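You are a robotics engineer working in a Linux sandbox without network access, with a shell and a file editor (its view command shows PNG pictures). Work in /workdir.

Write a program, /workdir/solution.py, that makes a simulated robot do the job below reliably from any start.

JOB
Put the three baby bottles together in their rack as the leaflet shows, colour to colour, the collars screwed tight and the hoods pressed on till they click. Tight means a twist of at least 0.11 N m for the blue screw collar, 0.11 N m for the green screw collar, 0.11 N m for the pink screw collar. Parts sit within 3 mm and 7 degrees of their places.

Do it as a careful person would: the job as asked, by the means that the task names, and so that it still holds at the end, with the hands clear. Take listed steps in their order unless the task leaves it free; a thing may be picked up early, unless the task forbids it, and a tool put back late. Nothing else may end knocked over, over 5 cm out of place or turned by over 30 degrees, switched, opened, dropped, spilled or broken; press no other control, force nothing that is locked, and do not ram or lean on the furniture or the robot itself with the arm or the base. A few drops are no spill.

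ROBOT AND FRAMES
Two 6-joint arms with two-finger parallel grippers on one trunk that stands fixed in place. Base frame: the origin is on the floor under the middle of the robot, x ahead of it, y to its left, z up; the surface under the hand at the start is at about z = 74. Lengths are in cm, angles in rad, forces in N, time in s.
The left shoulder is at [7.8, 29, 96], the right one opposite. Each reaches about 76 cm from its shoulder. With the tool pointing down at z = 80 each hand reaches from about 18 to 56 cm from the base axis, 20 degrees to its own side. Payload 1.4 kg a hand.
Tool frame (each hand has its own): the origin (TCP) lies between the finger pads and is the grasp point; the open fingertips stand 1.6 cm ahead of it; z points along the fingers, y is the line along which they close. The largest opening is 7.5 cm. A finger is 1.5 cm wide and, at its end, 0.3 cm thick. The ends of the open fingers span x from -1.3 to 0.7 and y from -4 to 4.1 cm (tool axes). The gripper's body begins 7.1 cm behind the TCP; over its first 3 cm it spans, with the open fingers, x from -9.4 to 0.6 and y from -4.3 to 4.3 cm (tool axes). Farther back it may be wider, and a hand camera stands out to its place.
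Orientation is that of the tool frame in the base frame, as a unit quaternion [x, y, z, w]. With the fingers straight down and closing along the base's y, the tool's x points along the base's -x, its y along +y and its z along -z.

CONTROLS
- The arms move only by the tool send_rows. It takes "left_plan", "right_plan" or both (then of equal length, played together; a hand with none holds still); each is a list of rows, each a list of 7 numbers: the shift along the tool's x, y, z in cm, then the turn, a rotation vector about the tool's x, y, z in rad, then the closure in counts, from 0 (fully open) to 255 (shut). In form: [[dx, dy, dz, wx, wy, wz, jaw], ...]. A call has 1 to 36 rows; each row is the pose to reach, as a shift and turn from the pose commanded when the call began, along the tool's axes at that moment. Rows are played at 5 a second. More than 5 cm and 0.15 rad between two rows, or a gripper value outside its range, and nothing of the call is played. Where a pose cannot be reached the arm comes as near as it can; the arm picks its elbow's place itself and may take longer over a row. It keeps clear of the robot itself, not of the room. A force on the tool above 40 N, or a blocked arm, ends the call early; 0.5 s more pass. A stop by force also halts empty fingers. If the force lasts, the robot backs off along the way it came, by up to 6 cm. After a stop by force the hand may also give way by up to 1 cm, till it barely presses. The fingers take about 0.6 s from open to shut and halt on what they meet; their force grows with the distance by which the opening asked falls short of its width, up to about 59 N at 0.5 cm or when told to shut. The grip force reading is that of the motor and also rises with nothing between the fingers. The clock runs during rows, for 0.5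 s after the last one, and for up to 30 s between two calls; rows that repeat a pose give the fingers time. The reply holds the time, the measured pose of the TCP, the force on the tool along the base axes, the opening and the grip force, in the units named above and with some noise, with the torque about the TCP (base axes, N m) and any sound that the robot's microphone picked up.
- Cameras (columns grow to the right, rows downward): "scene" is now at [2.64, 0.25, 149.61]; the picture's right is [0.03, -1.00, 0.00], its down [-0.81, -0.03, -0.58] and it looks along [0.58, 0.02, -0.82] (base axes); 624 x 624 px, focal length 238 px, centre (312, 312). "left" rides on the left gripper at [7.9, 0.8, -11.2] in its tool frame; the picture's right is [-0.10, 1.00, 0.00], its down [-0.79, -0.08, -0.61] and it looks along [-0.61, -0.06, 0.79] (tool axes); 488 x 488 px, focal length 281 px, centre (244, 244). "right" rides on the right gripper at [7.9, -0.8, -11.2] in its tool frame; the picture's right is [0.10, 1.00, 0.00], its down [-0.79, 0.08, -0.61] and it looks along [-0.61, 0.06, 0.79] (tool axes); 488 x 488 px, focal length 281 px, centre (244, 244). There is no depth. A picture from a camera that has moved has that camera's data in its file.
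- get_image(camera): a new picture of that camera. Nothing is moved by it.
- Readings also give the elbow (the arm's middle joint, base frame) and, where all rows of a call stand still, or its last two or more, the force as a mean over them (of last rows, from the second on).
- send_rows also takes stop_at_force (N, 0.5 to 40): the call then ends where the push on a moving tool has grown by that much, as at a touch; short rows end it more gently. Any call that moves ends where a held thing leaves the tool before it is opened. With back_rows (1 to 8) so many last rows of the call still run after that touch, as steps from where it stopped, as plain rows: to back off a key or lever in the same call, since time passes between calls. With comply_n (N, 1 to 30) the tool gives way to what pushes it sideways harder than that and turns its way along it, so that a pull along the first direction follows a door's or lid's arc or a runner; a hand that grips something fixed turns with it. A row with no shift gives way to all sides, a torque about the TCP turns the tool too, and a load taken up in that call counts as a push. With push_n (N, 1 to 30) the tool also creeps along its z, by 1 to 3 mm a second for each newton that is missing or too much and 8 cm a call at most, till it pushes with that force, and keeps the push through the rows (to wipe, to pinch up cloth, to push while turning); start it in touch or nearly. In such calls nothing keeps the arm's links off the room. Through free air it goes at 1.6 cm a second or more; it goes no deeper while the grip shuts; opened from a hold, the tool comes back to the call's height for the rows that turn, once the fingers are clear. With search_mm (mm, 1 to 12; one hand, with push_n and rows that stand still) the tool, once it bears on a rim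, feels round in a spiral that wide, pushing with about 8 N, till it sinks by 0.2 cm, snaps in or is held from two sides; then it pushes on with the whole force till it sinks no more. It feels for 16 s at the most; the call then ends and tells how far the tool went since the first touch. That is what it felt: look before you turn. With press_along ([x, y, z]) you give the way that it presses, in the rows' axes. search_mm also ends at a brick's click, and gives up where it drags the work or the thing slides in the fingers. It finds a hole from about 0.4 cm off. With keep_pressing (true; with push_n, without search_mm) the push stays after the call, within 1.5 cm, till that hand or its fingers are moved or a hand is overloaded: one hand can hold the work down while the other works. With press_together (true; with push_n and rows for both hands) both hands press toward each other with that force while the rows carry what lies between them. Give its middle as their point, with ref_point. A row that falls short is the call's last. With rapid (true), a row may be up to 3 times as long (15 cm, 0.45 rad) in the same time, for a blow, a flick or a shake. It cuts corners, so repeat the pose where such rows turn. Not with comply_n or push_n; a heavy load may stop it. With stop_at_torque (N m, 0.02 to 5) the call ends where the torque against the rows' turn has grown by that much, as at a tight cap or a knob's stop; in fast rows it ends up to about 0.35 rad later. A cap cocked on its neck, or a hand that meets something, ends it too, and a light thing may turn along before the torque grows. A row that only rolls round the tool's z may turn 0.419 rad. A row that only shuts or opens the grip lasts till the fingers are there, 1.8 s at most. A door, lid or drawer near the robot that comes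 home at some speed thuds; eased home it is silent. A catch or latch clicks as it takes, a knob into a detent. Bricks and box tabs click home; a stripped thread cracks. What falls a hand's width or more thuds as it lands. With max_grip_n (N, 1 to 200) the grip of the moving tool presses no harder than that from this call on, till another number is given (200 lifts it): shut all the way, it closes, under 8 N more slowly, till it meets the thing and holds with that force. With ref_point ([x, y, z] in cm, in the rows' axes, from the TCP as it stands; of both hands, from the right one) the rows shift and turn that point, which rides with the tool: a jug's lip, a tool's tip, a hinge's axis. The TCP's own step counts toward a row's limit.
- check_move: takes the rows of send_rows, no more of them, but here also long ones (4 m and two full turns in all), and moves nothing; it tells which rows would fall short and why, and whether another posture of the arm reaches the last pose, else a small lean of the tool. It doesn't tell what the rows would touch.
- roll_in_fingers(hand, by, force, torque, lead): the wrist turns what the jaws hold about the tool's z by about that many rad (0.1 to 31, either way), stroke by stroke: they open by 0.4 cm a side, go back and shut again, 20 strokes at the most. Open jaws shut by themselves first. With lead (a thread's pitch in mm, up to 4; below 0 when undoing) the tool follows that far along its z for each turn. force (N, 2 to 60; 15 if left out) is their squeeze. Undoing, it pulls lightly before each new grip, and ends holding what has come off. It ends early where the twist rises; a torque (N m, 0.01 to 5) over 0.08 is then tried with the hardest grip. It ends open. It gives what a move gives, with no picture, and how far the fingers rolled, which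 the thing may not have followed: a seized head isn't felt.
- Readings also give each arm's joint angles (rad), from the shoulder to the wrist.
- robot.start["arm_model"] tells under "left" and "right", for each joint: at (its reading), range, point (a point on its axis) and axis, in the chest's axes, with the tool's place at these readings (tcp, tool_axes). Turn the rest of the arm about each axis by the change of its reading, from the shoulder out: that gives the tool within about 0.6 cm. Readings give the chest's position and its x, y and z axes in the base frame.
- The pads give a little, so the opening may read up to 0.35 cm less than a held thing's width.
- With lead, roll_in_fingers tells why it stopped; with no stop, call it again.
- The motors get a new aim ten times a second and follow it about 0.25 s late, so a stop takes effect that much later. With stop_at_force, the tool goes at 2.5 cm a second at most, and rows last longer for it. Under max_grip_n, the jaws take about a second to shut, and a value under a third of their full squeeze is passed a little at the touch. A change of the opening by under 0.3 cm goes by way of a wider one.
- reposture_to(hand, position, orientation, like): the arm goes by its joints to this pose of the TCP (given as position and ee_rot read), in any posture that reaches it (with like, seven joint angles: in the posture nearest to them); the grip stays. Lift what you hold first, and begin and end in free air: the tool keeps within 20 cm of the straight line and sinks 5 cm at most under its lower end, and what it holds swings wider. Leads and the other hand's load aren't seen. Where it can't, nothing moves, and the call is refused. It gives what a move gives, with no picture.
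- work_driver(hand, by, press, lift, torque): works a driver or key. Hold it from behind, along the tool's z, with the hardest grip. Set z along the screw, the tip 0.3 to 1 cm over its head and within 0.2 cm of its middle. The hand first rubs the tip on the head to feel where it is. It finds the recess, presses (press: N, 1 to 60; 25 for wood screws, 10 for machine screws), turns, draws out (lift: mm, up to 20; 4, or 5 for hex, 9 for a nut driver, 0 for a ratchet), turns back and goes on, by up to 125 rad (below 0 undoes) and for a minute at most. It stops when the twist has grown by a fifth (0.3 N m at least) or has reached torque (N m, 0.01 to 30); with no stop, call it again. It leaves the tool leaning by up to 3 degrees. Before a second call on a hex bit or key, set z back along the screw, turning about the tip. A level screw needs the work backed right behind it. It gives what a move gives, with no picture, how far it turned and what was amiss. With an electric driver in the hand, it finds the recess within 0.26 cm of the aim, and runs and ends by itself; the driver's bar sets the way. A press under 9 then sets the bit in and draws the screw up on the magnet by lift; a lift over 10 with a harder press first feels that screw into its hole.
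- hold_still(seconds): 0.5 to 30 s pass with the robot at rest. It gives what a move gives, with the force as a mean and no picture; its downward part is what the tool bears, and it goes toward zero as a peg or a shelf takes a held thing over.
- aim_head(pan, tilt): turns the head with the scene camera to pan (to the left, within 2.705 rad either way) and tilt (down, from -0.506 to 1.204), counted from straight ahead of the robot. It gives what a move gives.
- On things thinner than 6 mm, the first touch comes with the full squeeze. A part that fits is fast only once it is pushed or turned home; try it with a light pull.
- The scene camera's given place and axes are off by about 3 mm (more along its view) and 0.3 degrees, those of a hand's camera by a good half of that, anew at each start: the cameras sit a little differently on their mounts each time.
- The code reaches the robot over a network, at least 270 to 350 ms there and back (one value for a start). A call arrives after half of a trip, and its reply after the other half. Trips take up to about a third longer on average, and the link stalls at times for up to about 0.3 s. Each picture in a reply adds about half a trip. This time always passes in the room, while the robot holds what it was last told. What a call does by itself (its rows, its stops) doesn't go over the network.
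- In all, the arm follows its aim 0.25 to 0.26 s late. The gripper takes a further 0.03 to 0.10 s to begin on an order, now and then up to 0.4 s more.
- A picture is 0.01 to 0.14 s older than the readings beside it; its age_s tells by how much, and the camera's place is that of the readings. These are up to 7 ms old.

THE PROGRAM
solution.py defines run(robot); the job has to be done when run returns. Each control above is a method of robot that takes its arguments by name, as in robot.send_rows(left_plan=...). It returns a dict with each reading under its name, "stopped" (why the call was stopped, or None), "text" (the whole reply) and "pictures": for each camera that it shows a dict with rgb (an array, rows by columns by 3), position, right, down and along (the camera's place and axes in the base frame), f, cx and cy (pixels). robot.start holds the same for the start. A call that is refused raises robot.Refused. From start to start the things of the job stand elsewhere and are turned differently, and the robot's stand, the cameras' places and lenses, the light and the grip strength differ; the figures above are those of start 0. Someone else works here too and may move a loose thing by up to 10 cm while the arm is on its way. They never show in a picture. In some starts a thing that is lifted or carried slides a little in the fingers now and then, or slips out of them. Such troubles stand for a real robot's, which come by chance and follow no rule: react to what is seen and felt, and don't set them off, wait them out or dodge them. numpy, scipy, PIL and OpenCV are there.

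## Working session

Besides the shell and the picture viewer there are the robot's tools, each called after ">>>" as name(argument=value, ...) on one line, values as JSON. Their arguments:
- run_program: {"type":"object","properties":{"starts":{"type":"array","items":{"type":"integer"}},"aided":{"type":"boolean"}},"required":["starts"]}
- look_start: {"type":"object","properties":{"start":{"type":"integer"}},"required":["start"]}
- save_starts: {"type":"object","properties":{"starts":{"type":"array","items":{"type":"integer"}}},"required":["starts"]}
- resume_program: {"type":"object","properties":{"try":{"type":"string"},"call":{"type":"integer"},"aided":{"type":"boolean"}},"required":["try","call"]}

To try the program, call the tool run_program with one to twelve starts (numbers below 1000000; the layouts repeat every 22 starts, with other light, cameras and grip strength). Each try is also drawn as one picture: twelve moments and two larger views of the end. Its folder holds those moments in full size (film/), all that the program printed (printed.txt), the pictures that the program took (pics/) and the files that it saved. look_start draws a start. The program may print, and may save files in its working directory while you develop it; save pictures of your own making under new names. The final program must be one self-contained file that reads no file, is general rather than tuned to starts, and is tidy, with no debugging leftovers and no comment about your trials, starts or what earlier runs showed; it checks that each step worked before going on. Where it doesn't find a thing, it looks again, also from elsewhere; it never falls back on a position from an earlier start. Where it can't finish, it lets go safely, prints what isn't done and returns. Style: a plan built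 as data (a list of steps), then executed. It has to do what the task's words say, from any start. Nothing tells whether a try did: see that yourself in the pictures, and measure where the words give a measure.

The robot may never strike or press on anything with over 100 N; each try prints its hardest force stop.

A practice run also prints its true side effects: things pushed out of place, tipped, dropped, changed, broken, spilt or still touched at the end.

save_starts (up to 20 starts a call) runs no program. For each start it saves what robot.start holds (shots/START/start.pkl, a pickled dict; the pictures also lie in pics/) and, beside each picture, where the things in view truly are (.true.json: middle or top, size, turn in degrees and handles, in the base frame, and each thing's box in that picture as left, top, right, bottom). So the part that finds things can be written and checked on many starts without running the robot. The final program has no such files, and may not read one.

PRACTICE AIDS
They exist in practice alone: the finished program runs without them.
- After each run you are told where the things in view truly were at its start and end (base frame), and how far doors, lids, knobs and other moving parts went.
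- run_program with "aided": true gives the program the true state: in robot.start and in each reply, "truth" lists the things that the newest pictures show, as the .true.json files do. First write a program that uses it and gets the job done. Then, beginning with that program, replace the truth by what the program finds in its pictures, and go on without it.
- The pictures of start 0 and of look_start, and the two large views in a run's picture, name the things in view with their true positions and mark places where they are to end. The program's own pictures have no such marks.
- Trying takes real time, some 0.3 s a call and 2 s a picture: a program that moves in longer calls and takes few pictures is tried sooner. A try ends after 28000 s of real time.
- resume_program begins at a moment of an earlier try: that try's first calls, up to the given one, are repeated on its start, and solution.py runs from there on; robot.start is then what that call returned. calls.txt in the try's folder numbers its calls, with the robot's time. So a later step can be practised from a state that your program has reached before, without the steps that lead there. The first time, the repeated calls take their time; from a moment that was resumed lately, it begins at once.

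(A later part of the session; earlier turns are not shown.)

```bash
cd /workdir && ls && wc -l src/* && cat src/80_job.py
```

```text
S.py
S_v1.py
__pycache__
ba.py
build.py
crop.py
data
dev.py
devhook.py
klib.py
mont.py
pics
replay.py
runs
shapes.json
shots
solution.py
src
src_v1
src_v2
src_v3
src_v4
src_v5
src_v6
start0
tmp
truthall.py
vis.py
   168 src/10_geometry.py
   204 src/20_shapes.py
   196 src/30_view.py
   125 src/40_fit.py
   183 src/45_find.py
   246 src/50_arm.py
   244 src/60_world.py
   233 src/70_planner.py
   513 src/80_job.py
    47 src/90_run.py
  2159 total
# ---------------------------------------------------------------------------
# The skills: finding, picking, putting, screwing and pressing, each with its check.
# ---------------------------------------------------------------------------

PARTS = Counter([(kind, colour if kind in ("bottle", "collar", "hood") else None)
                 for kind in ("collar", "hood", "insert", "bottle", "teat", "tube") for colour in COLOURS])

# What each part rests on, and how high above the foot of that.
SEATS = {"tube": ("bottle", 2.0), "insert": ("tube", 8.07), "teat": ("tube", 7.97), "collar": ("bottle", 9.3), "hood": ("collar", 1.95)}
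THREAD_DEPTH = 0.65

# Rounds of pictures by either hand: a point (from the rack, toward the hand's own side), distance, lean and side.
ROUNDS = [
    [(-7, 10, 40, 0, 0), (-8, 42, 40, 0, 0), (20, 40, 40, 10, 0), (8, 22, 38, 20, 0), (0, 10, 42, 50, 25)],
    [(-14, 22, 30, -10, 0), (-10, 50, 30, 0, -30), (12, 48, 30, 20, -30), (22, 34, 30, 40, 30), (10, 8, 30, 35, 0)],
]
CLOSE_LOOKS = [(34, 5, 0), (30, 30, 35), (30, 30, -35)]

# The rim that a part has to pass: its height over the seat, the leeway there, and the height below which the part is in.
Rim = namedtuple("Rim", "height leeway passed")
RIMS = {"bottle": Rim(2.0, 0.3, 1.62), "tube": Rim(2.2, 0.5, 2.7), "insert": Rim(0.85, 0.16, 0.45),
        "teat": Rim(1.8, 0.2, 0.45), "collar": Rim(1.8, 0.25, 0.35), "hood": Rim(0.7, 0.2, 0.42)}
DIPS, WRIGGLE_PRESS = 8, 2

# How far from a shoulder the squat parts can be gripped, and how they are dragged from farther away.
FARTHEST = {"collar": 69.0, "hood": 69.5}
FINGERTIP = np.array([0, 0, 1.6])
DRAG, DRAG_PRESS, NEAREST_DRAG = 6.0, 3, 50

# Spreads of a pose (cm and rad) after what may have happened to it.
SURVEYED = np.array([0.45, 0.45, 0.12, 0.07, 0.07, 0.07])
NUDGED = np.array([0.25, 0.25, 0.05, 0.04, 0.04, 0.05])
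LET_GO = np.array([0.14, 0.14, 0.2, 0.015, 0.015, 0.001])
COCKED = np.array([0.3, 0.3, 0.5, 0.2, 0.2, 0.001])
SEATED = np.array([0.1, 0.1, 0.02, 0.004, 0.004, 0.001])
PINCHED = np.array([0.12, 0.1, 0.12, 0.035, 0.025, 0.035])
CARRIED = np.array([0.02, 0.015, 0.02, 0.005, 0.005, 0.005])
SLID = np.array([0.4, 0.1, 0.4, 0.06, 0.17, 0.06])

GRIPS = {"bottle": 40, "tube": 22, "insert": 35, "teat": 35, "collar": 40, "hood": 35}
SCREW_GRIP, SCREW_PRESS, TIGHT_TWIST = 45, 16, 0.25
HOOD_PRESSES = (8, 14, 20, 26)


def change(a, b, height):
    """How far the point at this height on the axis lies apart in two poses, and how far the axes are turned."""
    return norm(pos(a @ shift(0, 0, height)) - pos(b @ shift(0, 0, height))), angle_between(a[:3, 2], b[:3, 2])


class Job:
    def __init__(self, robot):
        self.robot, self.world = robot, World(robot)
        self.stacks = {colour: {} for colour in COLOURS}
        self.last_seen = None

    # Finding.

    def survey(self):
        world = self.world
        for arm in world.arms:
            world.park(arm)
        for pan, tilt in ((0, 1.0), (0.25, 0.85), (-0.25, 0.85)):
            self.robot.aim_head(pan=pan, tilt=tilt)
            view = world.view()
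            if world.furnish(view):
                return self.search([view])
        raise Trouble("the rack is not to be seen")

    def loose(self):
        return [thing for thing in self.world.things if thing.kind in SHAPES and not thing.seated and not thing.holder]

    def missing(self):
        return PARTS - Counter((thing.kind, thing.colour) for thing in self.world.things)

    def search(self, views):
        """Look for the parts that are missing or turn out to have moved: first where one was last seen, then all over the table."""
        world, rack = self.world, pos(self.world.rack.local)
        tours = [[(arm, rack + [x, y * arm.side, 0], far, lean, turn * arm.side) for arm in world.arms for x, y, far, lean, turn in looks]
                 for looks in ROUNDS]
        if self.last_seen is not None:
            spot = self.last_seen * [1, 1, 0] + TABLE * UP
            tours.insert(0, [(world.nearer_arm(spot), spot, *look) for look in CLOSE_LOOKS])
        self.last_seen = None
        for tour in tours:
            expected, found = Counter(), Counter()
            with world.keeping_high():
                for arm, *look in tour:
                    world.park(arm.partner)
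                    if fit := world.peer(arm, *look):
                        views = views[-15:] + [fit.view]
                        expected.update(fit.count)
                        found.update({thing: count * fit.support[thing] for thing, count in fit.count.items()})
            for thing in self.loose():
                if expected[thing] > 25 and found[thing] < 0.4 * expected[thing]:
                    world.things.remove(thing)
            finder = Finder(views, world.furniture, world.things, world.spots(0.6))
            for (kind, colour), count in self.missing().items():
                for thing in finder.find(kind, colour, count, 0.36 if tour is tours[-1] else 0.42):
                    world.add(thing, world.leeway(thing, SURVEYED))
            if not self.missing():
                return

    def forget(self, thing, trouble):
        self.last_seen = thing.middle()
        if thing.holder:
            thing.holder.held = None
        self.world.things.remove(thing)
        raise Trouble(f"the {thing} {trouble}")

    def finder_round(self, thing, views, radius):
        steps = np.arange(-radius, radius + 0.1, 0.5)
        return Finder(views, self.world.furniture, [other for other in self.world.things if other is not thing and not other.holder],
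                      thing.middle() + grid(steps, steps, [0]))

    def relocate(self, thing, pose):
        thing.local = pose
        self.world.estimate.reset(thing, thing.scatter(self.world.leeway(thing, NUDGED)))

    def inspect(self, thing):
        """From one side, a part that lies may look like one that stands on its head: make it out from three."""
        world, arm = self.world, self.world.nearer_arm(thing.middle())
        world.park(arm.partner)
        if views := [fit.view for turn in (-45, 0, 45) if (fit := world.peer(arm, thing.middle(), 21, 35, turn))]:
            for match in self.finder_round(thing, views, 2.5).find(thing.kind, thing.colour, 1, 0.42):
                self.relocate(thing, match.local)

    def seek(self, thing, view, radius, least):
        """Move a thing to a clearly better match within radius, if there is one. Returns the score where it then lies."""
        finder = self.finder_round(thing, [view], radius)
        for match in finder.find(thing.kind, thing.colour, 1, max(least, finder.score(thing, [view]) + 0.02)):
            apart, turned = change(thing.local, match.local, thing.shape.height / 2)
            if apart > 0.8 or (turned < rad(150) and (apart > 0.4 or turned > rad(10))):
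                self.relocate(thing, match.local)
            finder.known.remove(match)
        return finder.score(thing, [view])

    def confirm(self, arm, thing):
        """Look at a loose part from close by: do it and its neighbours lie as expected?"""
        world = self.world
        before = {other: other.local for other in self.loose()}
        fit = world.look(arm, thing, world.leeway(thing, NUDGED), either_way=True)
        if fit.support[thing] < 0.85 and self.seek(thing, fit.view, 2, 0.36) < 0.33 and self.seek(thing, fit.view, 13, 0.45) < 0.33:
            self.forget(thing, "is not where it was")
        for other in before:
            if other is not thing and fit.count[other] > 20 and fit.support[other] < 0.35:
                self.seek(other, fit.view, 13, 0.5)
        apart, turned = change(before[thing], thing.local, thing.shape.height / 2)
        return apart < 1 and turned < rad(10) and all(norm(pos(pose) - pos(other.local)) < 2 for other, pose in before.items())

    # Taking a part to its seat.

    def seat_of(self, kind, colour):
        if kind == "bottle":
            return shift(pos(self.world.rack.local @ shift(0, (1 - COLOURS.index(colour)) * RING_PITCH, PLATE.height)))
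        under, height = SEATS[kind]
        stack = self.stacks[colour]
        top = [part for part in stack.values() if part.kind != kind][-1]
        return shift(*(stack[under].middle() + top.middle())[:2] / 2, stack[under].local[2, 3] + height)

    def sits(self, thing, colour, above=0.4):
        """Whether a part stands on its seat, or at most so far above it."""
        miss = thing.point(thing.shape.ball[0]) - pos(self.seat_of(thing.kind, colour)) - thing.shape.ball[0] * UP
        return norm(miss[:2]) < 0.7 and -0.8 < miss[2] < above and angle_between(thing.pose()[:3, 2], UP) < rad(8 + 2 * above)

    def planner(self, thing, colour):
        return Planner(self.world, thing, self.seat_of(thing.kind, colour), list(self.stacks[colour].values()))

    def part_for(self, kind, colour):
        """The part that goes to this seat; like parts are shared out so that their ways are easy."""
        def candidates():
            return [thing for thing in self.world.things if thing.kind == kind and thing.colour in (None, colour) and not thing.seated]

        if not candidates() or self.last_seen is not None:
            self.search([])
        things = candidates()
        if not things:
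            raise Trouble(f"no {kind} was found for the {colour} bottle")
        if len(things) == 1:
            return things[0]
        seats = [colour] + [other for other in COLOURS if other != colour and kind not in self.stacks[other] and SEATS[kind][0] in self.stacks[other]]
        costs = [[min(self.planner(thing, seat).cheapest()[0], 15) for thing in things] for seat in seats[:len(things)]]
        return things[linear_sum_assignment(np.multiply(costs, [[1.1]] + [[1]] * (len(costs) - 1)))[1][0]]

    def seat(self, kind, colour):
        thing = self.part_for(kind, colour)
        if not thing.holder and abs(angle_between(thing.pose()[:3, 2], UP) - rad(STANCES[kind][0][0])) > rad(30):
            self.inspect(thing)
        for _ in range(14):
            far = 0 if thing.holder else norm((thing.middle() - self.world.nearer_arm(thing.middle()).base)[:2])
            leg = far < FARTHEST.get(kind, np.inf) and self.planner(thing, colour).first_leg()
            if not leg and far < NEAREST_DRAG:
                raise Trouble(f"no grip takes the {thing} to its seat")
            if not leg:
                self.draw_near(thing)
            elif not thing.holder:
                self.pick(thing, leg)
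            elif not leg.final:
                self.set_down(thing, leg)
            elif self.set_in(thing, leg, colour):
                self.stacks[colour][kind] = thing
                return
        raise Trouble(f"the {thing} does not get to its seat")

    def put_aside(self, thing):
        for _ in range(6):
            leg = Planner(self.world, thing).first_leg()
            if not leg:
                break
            if not thing.holder:
                self.pick(thing, leg)
            elif self.set_down(thing, leg):
                return
        raise Trouble(f"the {thing} does not get to a free spot")

    def secure(self, kind, colour):
        """Move the parts that could roll over the table's edge farther in, before anything stirs them."""
        for thing in list(self.world.things):
            ball = inv(self.world.rack.local) @ thing.pose() @ shift(0, 0, thing.shape.ball[0]) if thing.kind == kind else None
            if thing.kind == kind and ball[0, 3] < FRONT_EDGE + 2.5 and abs(ball[2, 2]) < 0.8:
                self.put_aside(thing)

    def draw_near(self, thing):
        """Drag a part toward the robot with shut fingertips that bear on the far side of its top."""
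        world, arm = self.world, self.world.nearer_arm(thing.middle())
        out = unit((thing.middle() - arm.base) * [1, 1, 0])

        def goal(choice, back=0, height=0):
            share, lean, spin, roll = choice.T
            points = apply(thing.pose(), np.vstack([thing.shape.rims, thing.shape.skin]))
            crown = points[points[:, 2] > points[:, 2].max() - 0.7]
            top = np.r_[(crown.min(0) + crown.max(0))[:2] / 2, crown[:, 2].max() + 0.3 + height]
            return (shift(top + np.multiply.outer(share * ((crown - top) @ out).max() - back, out)) @ rot(2, np.arctan2(out[1], out[0]) + spin)
                    @ rot(1, np.pi - lean) @ rot(2, roll) @ shift(-FINGERTIP))

        def choose(rolls):
            choices = grid(np.linspace(0.2, 1.15, 15), rad(np.arange(35, 82, 3)), rad(np.arange(-8, 9, 4)), rolls)
            q, margin = arm.solve(np.array([goal(choices), goal(choices, DRAG), goal(choices, 0, 2.5), goal(choices, 1, 3.5)]))
            able = margin.min(0) > 0.03
            if not able.any():
                raise Trouble(f"the {thing} is out of reach")
            return choices[able][(hindrance(world, arm, q[:, able], 0, [thing]) + choices[able, :2] @ [-4.5, 3]).argmin()]

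        choice = choose(rad([-90, 90]))
        world.park(arm.partner)
        world.travel(arm, goal(choice, 1, 3.5), 0)
        if not self.confirm(arm, thing):
            return
        choice = choose(choice[3:])
        arm.follow(arm.straight(goal(choice, 0, 1.5)))
        arm.settle(goal(choice, 0, 1.5), 0.25, 0.6, 2)
        world.look(arm, thing, world.leeway(thing, 0.2 * NUDGED))
        arm.dip(FINGERTIP, [1.5, 2.0])
        arm.sweep(arm.solve(np.array([goal(choice, back) for back in np.linspace(0, DRAG, 13)]))[0], DRAG_PRESS)
        arm.relax()
        arm.withdraw(4 * UP)
        thing.local = shift(-0.7 * DRAG * out) @ thing.local
        world.look(arm, thing, world.leeway(thing, np.r_[2, 2, NUDGED[2:]]))
        self.confirm(arm, thing)

    def spread_for(self, arm, tools, width, ignore):
        """An opening that leaves the fingers room both to the part and to its neighbours."""
        q = arm.solve(np.array(tools)[:, None])[0]
        return min(np.minimum(OPEN, opening(width) + np.array([0, 0.35, 0.7])),
                   key=lambda spread: hindrance(self.world, arm, q, spread, ignore)[0] + 2 * crowding((spread - width) / 2))

    def pick(self, thing, leg):
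        world, arm = self.world, leg.arm

        def goal(back=np.inf):
            tool = thing.pose() @ leg.grip
            way = approach(tool, apply(thing.pose(), thing.shape.rims))
            return shift(way * min(1, back / norm(way))) @ tool

        world.park(arm.partner)
        world.travel(arm, goal(), self.spread_for(arm, [goal(0), goal(1.5), goal(3)], leg.width, [thing]))
        if not self.confirm(arm, thing):
            return
        arm.follow(arm.straight(goal(1.2)))
        before = thing.local
        if world.look(arm, thing, world.leeway(thing, 0.2 * NUDGED)).support[thing] < 0.3 or change(before, thing.local, leg.grip[2, 3])[0] > 0.8:
            return arm.withdraw(pos(goal()) - pos(arm.tool()))
        arm.follow(arm.straight(goal(0), 0.5), free=False)
        arm.settle(goal(0), 0.15, 0.12, 2, free=False)
        arm.close(GRIPS[thing.kind])
        if not max(0.3, leg.width - 0.8) < arm.width < leg.width + 0.5:
            arm.open(opening(max(leg.width, arm.width)))
            arm.withdraw(pos(goal()) - pos(arm.tool()))
            self.forget(thing, "was missed by the fingers")
        world.attach(arm, thing, PINCHED)
        arm.doubt = leg.doubt
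        arm.withdraw(LIFT * UP)
        self.check_hold(arm, fresh=True)

    def check_hold(self, arm, before=None, fresh=False):
        """See that the part is still between the fingers, and how it sits there; whether that is as before."""
        thing = arm.held
        before = thing.local if before is None else before
        for _ in range(2):
            support = self.world.look(arm, thing, CARRIED, (SLID, 2.5 * SLID), either_way=fresh).support[thing]
            if arm.width < max(0.3, 0.45 * arm.gripped):
                self.forget(thing, "slipped out of the fingers")
            if support > 0.4:
                apart, turned = change(before, thing.local, thing.shape.height / 2)
                return apart < 0.5 and turned < rad(7)
        raise Trouble(f"the {thing} cannot be made out in the fingers")

    def release(self, arm, pose, spread):
        """Let go of a part that will come to rest at pose, and lift the hand clear of it."""
        thing = arm.held
        arm.open(self.spread_for(arm, [arm.tool()], arm.width + 0.1, [other for other in self.world.things if other.seated and
                                                                      norm((other.middle() - thing.middle())[:2]) < 2]))
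        self.world.detach(arm, pose, spread)
        arm.withdraw((apply(pose, thing.shape.rims)[:, 2].max() + 3.2 - arm.tool()[2, 3]) * UP)

    def set_down(self, thing, leg):
        world, arm = self.world, leg.arm
        world.travel(arm, shift(LIFT * UP) @ leg.target @ inv(thing.local))
        if self.check_hold(arm):
            arm.follow(arm.straight(shift(leg.fall * UP) @ leg.target @ inv(thing.local), 0.7), free=False)
            self.release(arm, leg.rest, world.leeway(Thing(thing.kind, leg.rest), NUDGED))
        return not thing.holder

    def set_in(self, thing, leg, colour):
        """Lower a part into its seat and let go; whether it then sits there."""
        world, arm, planned = self.world, leg.arm, thing.local
        first, *others = STATIONS[thing.kind]

        def goal(back, height):
            return over_seat(self.seat_of(thing.kind, colour) @ leg.target @ inv(thing.local), back, height)

        world.travel(arm, goal(*first))
        arm.work = thing
        for station in others:
            if not self.check_hold(arm, planned):
                return False
            arm.follow(arm.straight(goal(*station), 1.5))
        if not self.enter(thing, leg, colour, goal):
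            arm.withdraw(first[1] * UP)
            if self.check_hold(arm, planned):
                raise Trouble(f"the {thing} does not go into its seat")
            return False
        self.release(arm, self.seat_of(thing.kind, colour), LET_GO)
        return self.check_seat(arm, thing, colour)

    def check_seat(self, arm, thing, colour):
        """See that a part has stayed in its seat, in case of doubt from two more sides."""
        world, seat = self.world, self.seat_of(thing.kind, colour)
        for turn in (None, 30, -30):
            if turn:
                thing.local = seat
                world.estimate.reset(thing, thing.scatter(LET_GO))
                world.peer(arm, thing.middle(), 20, 45, turn)
            support = world.look(arm, thing, 0 * LET_GO, (COCKED, 2 * COCKED)).support[thing]
            if thing.clicked or (support > 0.3 and self.sits(thing, colour)):
                self.fasten(thing, seat[2, 3])
                return True
        if support <= 0.3:
            self.forget(thing, "did not stay in its seat")
        return False

    def enter(self, thing, leg, colour, goal):
        """Dip a part where the opening is likeliest, wriggle it while that gets it deeper, and begin anew after a miss; whether it went in."""
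        arm, rim, hover, planned = leg.arm, RIMS[thing.kind], STATIONS[thing.kind][-1][1], thing.local
        sight = unit(arm.tool()[:2, :3] @ [-0.61, 0, 0.79])
        spots = grid(*[np.linspace(-1, 1, 35)] * 2)
        odds = (1 + (spots @ sight / 0.4) ** 2 + (spots @ (sight[::-1] * [1, -1]) / 0.2) ** 2) ** -3
        takes = np.exp(-(norm(spots - spots[:, None]) / rim.leeway) ** 2)

        def offset():
            return thing.point(0) - pos(self.seat_of(thing.kind, colour))

        self.check_hold(arm)
        for _ in range(DIPS):
            aim, (way, turn) = np.r_[spots[(takes @ odds).argmax()], 0], arm.arc(pos(thing.local))
            for _ in range(2):
                before = offset()
                arm.settle(shift(aim + way * (hover - rim.height)) @ goal(0, rim.height), 0.45 * rim.leeway, 0.35, 5, pos(thing.local), way)
                if norm(offset() - before) < 0.6:
                    break
                self.check_hold(arm)
            tried, lowest = offset() - way * (offset()[2] - rim.height), max(leg.fall, rim.height - 0.8) - 0.2
            arm.dip(pos(thing.local), offset()[2] - np.linspace(rim.height + 0.15, lowest, 3 if rim.height - lowest > 0.7 else 2))
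            height = np.inf
            while True:
                steady = self.check_hold(arm, planned)
                if thing.clicked or self.sits(thing, colour, max(rim.passed, leg.fall + 0.25)):
                    if steady and offset()[2] > leg.fall + 0.4:
                        arm.follow(arm.straight(shift(tried * [1, 1, 0]) @ goal(0, leg.fall + 0.1), 0.5), free=False)
                    return True
                if not steady:
                    return False
                if offset()[2] > height - 0.25 or norm(offset()[:2]) > 0.8:
                    break
                height = offset()[2]
                arm.wriggle(shift(aim if height > rim.height - 0.3 else 0 * aim) @ goal(0, max(height - 1.2, leg.fall)), WRIGGLE_PRESS)
            odds *= 1 - 0.8 * takes[norm(spots - tried[:2]).argmin()]
            arm.follow(arm.q + np.outer([0.6, 1], turn) * (hover - offset()[2]), rest=0)
        return False

    def fasten(self, thing, height):
        thing.local, thing.seated = shift(*thing.point(thing.shape.ball[0])[:2], height), True
        self.world.estimate.reset(thing, thing.scatter(SEATED))

    # Working on a seated part.

    def stance_at(self, colour, kind, grips, width, spans):
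        """The easiest of these grips on a seated part, with an arm and a run of spins that turns clockwise."""
        world, stack, choices = self.world, self.stacks[colour], []
        for arm in world.arms:
            for grip in grips:
                q, costs = effort(arm, shift(pos(stack[kind].local) + np.outer([0, 5], UP))[:, None] @ rot(2, SPINS) @ grip)
                costs += hindrance(world, arm, q, width, list(stack.values()))
                for span in spans:
                    runs = np.arange(len(SPINS))[:, None] - np.arange(span)
                    worth = costs[runs].max(1) + costs[runs].mean(1) + 100 / span
                    choices.append((worth.min(), arm, grip, runs[worth.argmin()] * SPINS[1]))
        cost, arm, grip, spins = min(choices, key=lambda choice: choice[0])
        if np.isinf(cost):
            raise Trouble(f"no hand gets at the {colour} {kind}")
        world.park(arm.partner)
        return arm, grip, spins

    def screw(self, kind, colour):
        """Turn the collar stroke by stroke, pressing so that the bottle stays put, till it is down and twice resists."""
        world, collar, spread = self.world, self.stacks[colour][kind], 6.8
        arm, grip, spins = self.stance_at(colour, kind, pinch_pose(1.45, 0.7, rad(np.arange(0, 49, 8))), spread, (10, 13, 16, 19, 22))

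        def goal(spin, height=0):
            return shift(pos(collar.local) + height * UP) @ rot(2, spin) @ grip

        world.travel(arm, goal(spins[0], 5), spread)
        world.look(arm)
        arm.follow(arm.straight(goal(spins[0])))
        firm, home = 0, self.seat_of(kind, colour)[2, 3] - THREAD_DEPTH
        for _ in range(int(2 * np.pi * 4.5 / (spins[0] - spins[-1]))):
            if firm >= 2:
                arm.follow(arm.straight(goal(spins[0], 5)))
                world.look(arm, collar, [0.03, 0.03, 0.3, 0.005, 0.005, 0])
                if collar.local[2, 3] < home + 0.05 + 0.1 * min(firm, 5):
                    self.fasten(collar, home)
                    return arm.withdraw(2 * UP)
                arm.follow(arm.straight(goal(spins[0])))
            world.look(arm, collar, [0.03, 0.03, 0.15, 0.005, 0.005, 0])
            arm.settle(goal(spins[0]), 0.15, 0.25, 2)
            arm.close(SCREW_GRIP)
            if abs(arm.width - 2 * collar.shape.radius) > 0.6:
                raise Trouble(f"the fingers missed the {collar}")
            arm.sweep(arm.solve(goal(spins))[0], SCREW_PRESS)
            firm = firm + 1 if arm.torque[2] > TIGHT_TWIST else 0
            arm.relax()
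            arm.open(spread)
            arm.follow(arm.solve(goal(spins[::-1]))[0])
        raise Trouble(f"the {collar} does not come tight")

    def press(self, kind, colour):
        """Push on the top of the hood with shut fingertips, harder and harder, till it clicks."""
        world, hood = self.world, self.stacks[colour][kind]
        if hood.clicked:
            return
        grips = pinch_pose(hood.shape.height, 1.6, rad(np.arange(0, 49, 8))) @ shift(-0.5, 0, 0)
        arm, grip, (spin,) = self.stance_at(colour, kind, grips, 0, (1,))

        def goal(height):
            return shift(pos(hood.local) + height * UP) @ rot(2, spin) @ grip

        world.travel(arm, goal(4), 0)
        arm.work = hood
        world.look(arm)
        arm.follow(arm.straight(goal(1.3)))
        arm.settle(goal(1.3), 0.15, 0.3, 2)
        arm.follow(arm.straight(goal(0), 0.4), free=False)
        q, last = arm.solve(goal(-0.2))[0], 0
        for force in HOOD_PRESSES:
            if not hood.clicked:
                arm.follow([q] * 4, np.outer(np.linspace(last, force, 5)[1:], arm.load(q, -UP)), free=False)
                last = force
        arm.withdraw(4 * UP)
        if not hood.clicked:
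            raise Trouble(f"the {hood} does not click home")

    def let_go(self, arm):
        """Lower a part by feel onto a free patch of the table, and open the fingers there."""
        world, spots = self.world, self.world.spots(3, margin=-4)
        out = spots - arm.base
        (q,), costs = effort(arm, shift(spots + 3 * UP)[None] @ rot(2, np.arctan2(out[:, 1], out[:, 0])) @ rot(1, np.pi - 0.3))
        low = q[(costs - 2 * world.clearances(arm, q, OPEN)[:, 1:].min(1, initial=FAR)).argmin()]
        world.park(arm.partner)
        world.travel(arm, low - 0.3 * SHOULDER)
        arm.dip(np.zeros(3), np.arange(1, arm.tool()[2, 3] - TABLE - 2.2, 0.8))
        arm.open(OPEN)
        self.last_seen = pos(arm.tool())
        world.things.remove(arm.held)
        arm.held = None
        arm.withdraw(10 * UP)

    def free_hands(self):
        """After trouble: set down what is still held, open the fingers and lift the hands off the work."""
        for arm in self.world.arms:
            if arm.held:
                with suppress(Trouble):
                    arm.close(GRIPS[arm.held.kind])
                    self.check_hold(arm)
                    self.put_aside(arm.held)
            if arm.held:
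                self.let_go(arm)
            elif arm.tool()[2, 3] < TABLE + 20:
                if arm.jaw == 255:
                    arm.open(opening(arm.width))
                arm.withdraw(5 * UP)

    def finish(self):
        for arm in self.world.arms:
            self.world.park(arm)
```

```bash
cd /workdir && cat src/70_planner.py
```

```text
# ---------------------------------------------------------------------------
# Choosing how to take a part to its seat: at once, or by way of free spots where it is gripped anew.
# ---------------------------------------------------------------------------

# Where a part may be pinched: a height on its axis, how far ahead of the TCP that point lies, the width there and a cost.
PINCHES = {
    "bottle": [(6.4, 0.3, 5.1, 0), (9.3, 0.7, 4.2, 0.6), (2.5, 0.3, 5.08, 1.5)],
    "tube": [(7.8, 0.5, 4.02, 0), (7.8, 1.0, 4.02, 0.6), (4.2, 0.9, 0.82, 1.5), (4.2, 1.3, 0.82, 2.5), (2.4, 1.2, 0.82, 3)],
    "insert": [(1.75, 1.05, 2.22, 0), (1.9, 1.3, 2.22, 1.5), (1.1, 1.05, 2.22, 0.3), (-0.05, 1.05, 1.8, 1.5)],
    "teat": [(1.7, 0.8, 3.14, 0), (2.2, 1.2, 3.14, 1.5), (4.1, 1.2, 1.15, 3)],
    "collar": [(1.45, 0.7, 5.06, 0), (0.8, 0.7, 5.06, 0.5), (2.0, 1.3, 5.06, 2), (2.6, 1.6, 4.28, 4)],
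    "hood": [(2.4, 0.4, 4.93, 0), (3.3, 1.3, 4.85, 2), (3.3, 1.9, 4.8, 4)],
}
LEANS = rad(np.sort(np.r_[np.arange(-174, 181, 6), 57, 63]))
SPINS = rad(np.arange(0, 360, 7.5))
PAD = np.array([p for p in grid(np.linspace(-5.5, 0.7, 63), [0], np.linspace(-3.5, 1.6, 35)) if p[0] > 0.92 * p[2] - 2.28])

# Where the hand halts and looks on the way to a seat (back from it, above it), and from how high a part may be let fall into it.
STATIONS = {
    "bottle": [(0, 5.0), (0, 2.9)],
    "tube": [(6, 10.5), (0, 9.6), (0, 3.6)],
    "insert": [(0, 3.6), (0, 1.7)],
    "teat": [(0, 4.4), (0, 2.5)],
    "collar": [(0, 7.5), (0, 2.5)],
    "hood": [(0, 6.4), (0, 1.6)],
}
FALLS = {"bottle": 0, "tube": 2.2, "insert": 0.3, "teat": 0.3, "collar": 0, "hood": 0}
RELAY_COST, TOUCHING, SPARE, LIFT = 3.0, 0.12, 1.2, 4.0

Leg = namedtuple("Leg", "arm grip width doubt target rest fall final")


def crowding(gaps):
    return np.where(gaps < TOUCHING, np.inf, 3 * np.maximum(1.2 - gaps, 0) ** 2)


def opening(width):
    return np.minimum(OPEN, width + SPARE)


def pinch_pose(height, ahead, lean):
    return shift(0, 0, height) @ rot(1, np.pi - lean) @ shift(0, 0, -ahead)


def approach(tools, points):
    """The shifts by which each tool pose is drawn back, between its own z and straight up, till it is clear of the points."""
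    x, z = tools[..., :3, 0], tools[..., :3, 2]
    way = unit(x * x[..., 2:] + z * (z[..., 2:] - 1))
    return way * (3.5 + (way @ points.T).max(-1) - (way * pos(tools)).sum(-1))[..., None]


def over_seat(tools, back, height):
    return shift(height * UP - back * unit(tools[..., :3, 2] * [1, 1, 0])) @ tools


def effort(arm, tools):
    """Postures for a stack of rows of tool poses, and what each column of them costs, obstacles aside."""
    q, margin = arm.solve(tools)
    margin, tilt = margin.min(0), np.arccos(-tools[0, :, 2, 2].clip(-1, 1))
    cost = 60 * np.maximum(0.25 - margin, 0) ** 2 + 0.5 * tilt ** 2 + 0.1 * (q[0, :, 4:] ** 2).sum(1) + 4 * tools[0, :, 2, 1] ** 2
    cost += 4 * np.maximum(1.1 - q[0, :, 2], 0) ** 2
    return q, np.where(margin > 0.04, cost, np.inf)


def hindrance(world, arm, q, width, ignore):
    """What the obstacles add to the cost of each column of postures."""
    gaps = world.clearances(arm, q.reshape(-1, 6), width, ignore=ignore).reshape(q.shape[:2] + (-1,)).min(0)
    return crowding(gaps[:, 1:]).sum(1) + np.where(gaps[:, 0] < TOUCHING, np.inf, 0)


class Holds:
    """The ways to pinch a part, each the tool's pose on it but for a spin about its axis; a held part's own comes last."""

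    def __init__(self, thing, slapdash=False):
        shape, count = thing.shape, len(LEANS)
        height, ahead, self.widths, self.costs = np.repeat(PINCHES[thing.kind], count, 0).T
        self.poses = pinch_pose(height, ahead, np.resize(LEANS, len(height)))
        misfit = abs(2 * shape.breadth(apply(self.poses, PAD)).max(1) - self.widths)
        body = (shape.distance(apply(self.poses, HAND_SPHERES[:, :3])) - HAND_SPHERES[:, 3]).min(1)
        self.costs = np.where((misfit < 0.16) & (body > 0.6), self.costs, np.inf)
        if thing.holder:
            thing.local = thing.local @ rot(2, -np.arctan2(thing.local[1, 0], thing.local[1, 1]))
            self.own = len(self.poses) + abs(LEANS).argmin()
            self.poses = np.vstack([self.poses, shift(shape.middle) @ rot(1, LEANS) @ shift(-shape.middle) @ inv(thing.local)])
            self.widths = np.r_[self.widths, np.full(count, thing.holder.width + 0.1)]
            self.costs = np.r_[self.costs, np.where(LEANS == 0, thing.holder.doubt, np.inf)]
        # A squat part may be set down somewhat tilted; the tool then stands as for a neighbouring lean.
        index = np.arange(len(self.poses))[:, None]
        most = 7 if slapdash else 3 if shape.height < 6 else 1
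        steps = np.arange(-most, most + 1)
        self.tilted = index - index % count + (index + steps) % count
        self.tilt_costs = 0.2 * steps ** 2


class Site:
    """A pose that a part has or might be given, and what each hold costs there: first a bound, then in full."""

    def __init__(self, planner, pose, toll=np.inf, falls=None):
        self.planner, self.pose, self.toll, self.falls = planner, pose, toll, falls
        self.points = apply(pose, planner.thing.shape.rims[::3])
        holds, world = planner.holds, planner.world
        tools = pose @ rot(2, SPINS) @ holds.poses[:, None]
        self.bounds = np.full((2,) + tools.shape[:2], np.inf)
        useful = np.isfinite(holds.costs[holds.tilted]).any(1) if falls is None else np.isfinite(holds.costs + falls)
        hold, spin = np.nonzero(useful[:, None] & (tools[..., 2, 2] < 0.25) & (abs(tools[..., 2, 1]) < 0.8))
        for k, arm in enumerate(world.arms):
            poses = self.stages(tools[hold, spin], hold)[[0, -1]]
            spread = np.outer(opening(holds.widths[hold]) / 2, np.sign(arm.extremes[:, 1]) * (arm.extremes[:, 2] > 0))
            tips = apply(poses[0], arm.extremes[:, :3] + spread[..., None] * [0, 1, 0])
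            gap = (tips[..., 2] - arm.extremes[:, 3] - floor_under(tips, world.furniture)).min(1)
            able = (gap > TOUCHING) & (backward(arm.base, poses[0])[1] > -0.2)
            if able.any():
                self.bounds[k, hold[able], spin[able]] = effort(arm, poses[:, able])[1] + crowding(gap[able] + 0.3)
        if falls is not None:
            self.bounds += (holds.costs + falls)[:, None]
        self.costs, self.spins = self.bounds.min(2), {}
        self.price_putting()

    def stages(self, tools, hold):
        """The tool's poses on the way in and out, the lowest first."""
        if self.falls is None:
            back = approach(tools, self.points)
            return shift(np.array([0 * back, 0.2 * back, 0.5 * back, LIFT * UP + 0 * back, back])) @ tools
        heights = [(0, self.falls[hold, None]), (0, 1.5 + self.falls[hold, None])] + STATIONS[self.planner.thing.kind][::-1]
        return np.array([over_seat(tools, back, height) for back, height in heights])

    def price_putting(self):
        holds = self.planner.holds
        self.put_costs = self.toll + (self.costs if self.falls is not None else (self.costs[:, holds.tilted] + holds.tilt_costs).min(2))

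    def examine(self, k, hold):
        """The full cost of one hold by one arm."""
        if (k, hold) not in self.spins:
            planner, spins = self.planner, np.flatnonzero(np.isfinite(self.bounds[k, hold]))
            arm, ignore = planner.world.arms[k], [planner.thing] + planner.stack * (self.falls is not None)
            q = arm.solve(self.stages(self.pose @ rot(2, SPINS[spins]) @ planner.holds.poses[hold], np.full(len(spins), hold)))[0]
            costs = self.bounds[k, hold, spins] + hindrance(planner.world, arm, q, opening(planner.holds.widths[hold]), ignore)
            self.costs[k, hold], self.spins[k, hold] = costs.min(), SPINS[spins[costs.argmin()]]
            self.price_putting()
        return self.costs[k, hold]


class Planner:
    """Finds the cheapest chain of grips that takes a thing to its seat on a stack or, given none, to any free spot."""

    def __init__(self, world, thing, seat=None, stack=()):
        self.world, self.thing, self.seat, self.stack, self.holds = world, thing, seat, list(stack), Holds(thing, seat is None and thing.holder)
        if not thing.holder:
            thing.local = along(pos(thing.local), thing.local[:3, 2])
        self.sites = [Site(self, thing.pose())] + ([] if seat is None else [Site(self, seat, 0, self.falls())])
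        if thing.holder:
            start, own = self.sites[0], (world.arms.index(thing.holder), self.holds.own)
            start.costs[:] = np.inf
            start.costs[own] = start.spins[own] = 0

    def falls(self):
        """From how high each hold has to let the thing fall, so that the hand stays off the stack."""
        limit, holds = FALLS[self.thing.kind], self.holds
        fingers = apply(holds.poses @ shift(0, holds.widths / 2, 0), FINGER_POINTS)
        hand = np.concatenate([fingers, apply(holds.poses, self.world.arms[0].spheres[:, :3])], 1)
        radii = np.r_[np.zeros(len(FINGER_POINTS)), self.world.arms[0].spheres[:, 3] + 0.4]
        falls, clear = np.full(len(hand), np.inf), np.ones(len(hand), bool)
        for height in np.r_[np.arange(limit + 2, limit, -0.25), np.linspace(limit, 0, 1 + int(limit / 0.1))]:
            for other in self.stack:
                clear &= (other.distance(apply(shift(0, 0, height) @ self.seat, hand)) - radii).min(1) > TOUCHING
            falls[clear & (height <= limit)] = height
        return falls

    def add_relays(self):
        """For each way in which the thing could be laid down, add a few level spots with room round them."""
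        world, thing, shape = self.world, self.thing, self.thing.shape
        spots = world.spots(1.5, margin=-4)
        others = cKDTree(np.vstack([apply(other.pose() @ piece.offset, piece.shape.skin)[:, :2] for other in world.things
                                    if other is not thing for piece in other.pieces if isinstance(piece.shape, Lathe)]))
        wishes = np.vstack([pos(world.rack.local) + grid([-12], [0, 13, -13, 30, -30], [0]), pos(world.rack.local) + grid([4], [30, -30], [0]),
                            thing.middle()])
        stands = thing.pose()[2, 2] > 0.8 and thing.kind != "tube" and not thing.holder
        for tilt, odds in STANCES[thing.kind]:
            if (tilt == 180 and not (thing.holder and shape.height < 3)) or (tilt and stands):
                continue
            for heading in rad(np.arange(0, 360 if 0 < tilt < 180 else 1, 30)):
                attitude = rot(2, heading) @ rot(1, rad(tilt)) @ shift(-shape.middle)
                foot = spots[:, None] + apply(attitude, shape.skin[::1 + len(shape.skin) // 70]) * [1.15, 1.15, 0]
                level = np.flatnonzero(np.ptp(floor_under(foot, world.furniture), axis=1) == 0)
                room = np.minimum(others.query(foot[level, :, :2])[0], world.leaflet.distance(foot[level])).min(1)
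                worth = np.where(room > 1.5, np.minimum(room, 7), -np.inf) - 0.3 * norm(spots[level] - wishes[:, None])
                for best in set(worth.argmax(1)) if np.isfinite(worth).any() else ():
                    self.sites.append(Site(self, rested(shape, shift(spots[level[best]]) @ attitude, world.furniture), RELAY_COST + 50 * odds))

    def shortest(self):
        """The chain that is cheapest by what is known so far, as (site, arm, hold, next site) for each leg."""
        take, put = np.array([site.costs for site in self.sites]) + self.holds.costs, np.array([site.put_costs for site in self.sites])
        ends = np.arange(len(take)) > 0 if self.seat is None else np.arange(len(take)) == 1
        onward, rounds = np.where(ends, 0, np.inf), []
        for _ in range(4 if (~ends).sum() > 1 else 1):
            after = put + onward[:, None, None]
            rounds.append((take + after.min(0), after))
            onward = np.where(ends, 0, rounds[-1][0].min((1, 2)))
        site, chain = 0, []
        for total, after in rounds[::-1]:
            if not ends[site]:
                k, hold = np.unravel_index(total[site].argmin(), total[site].shape)
                chain.append((self.sites[site], k, hold, self.sites[site := after[:, k, hold].argmin()]))
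        return onward[0], chain

    def price(self, site, k, hold, goal):
        """The full cost of a leg, and the leg as it would be carried out."""
        holds, final = self.holds, goal.falls is not None
        tilt = len(holds.tilt_costs) // 2 if final else (goal.costs[k, holds.tilted[hold]] + holds.tilt_costs).argmin()
        last = holds.tilted[hold, tilt]
        cost = site.examine(k, hold) + holds.costs[hold] + goal.toll + goal.examine(k, last) + holds.tilt_costs[tilt]
        target = rot(2, goal.spins[k, last]) @ holds.poses[last] @ inv(holds.poses[hold])
        return cost, Leg(self.world.arms[k], rot(2, site.spins[k, hold]) @ holds.poses[hold], holds.widths[hold], holds.costs[hold],
                         target if final else rested(self.thing.shape, goal.pose @ target, self.world.furniture), goal.pose,
                         goal.falls[hold] if final else 0.05, final)

    def cheapest(self):
        """The cost and the legs of a chain that is as good as the best."""
        best = np.inf, []
        while True:
            bound, chain = self.shortest()
            if bound >= best[0] * 0.93 - 0.2:
                return best
            costs, legs = zip(*[self.price(*link) for link in chain])
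            if sum(costs) < best[0]:
                best = sum(costs), legs

    def first_leg(self):
        cost, legs = self.cheapest()
        if cost > 7:
            self.add_relays()
            cost, legs = self.cheapest()
        return legs[0] if legs else None
```

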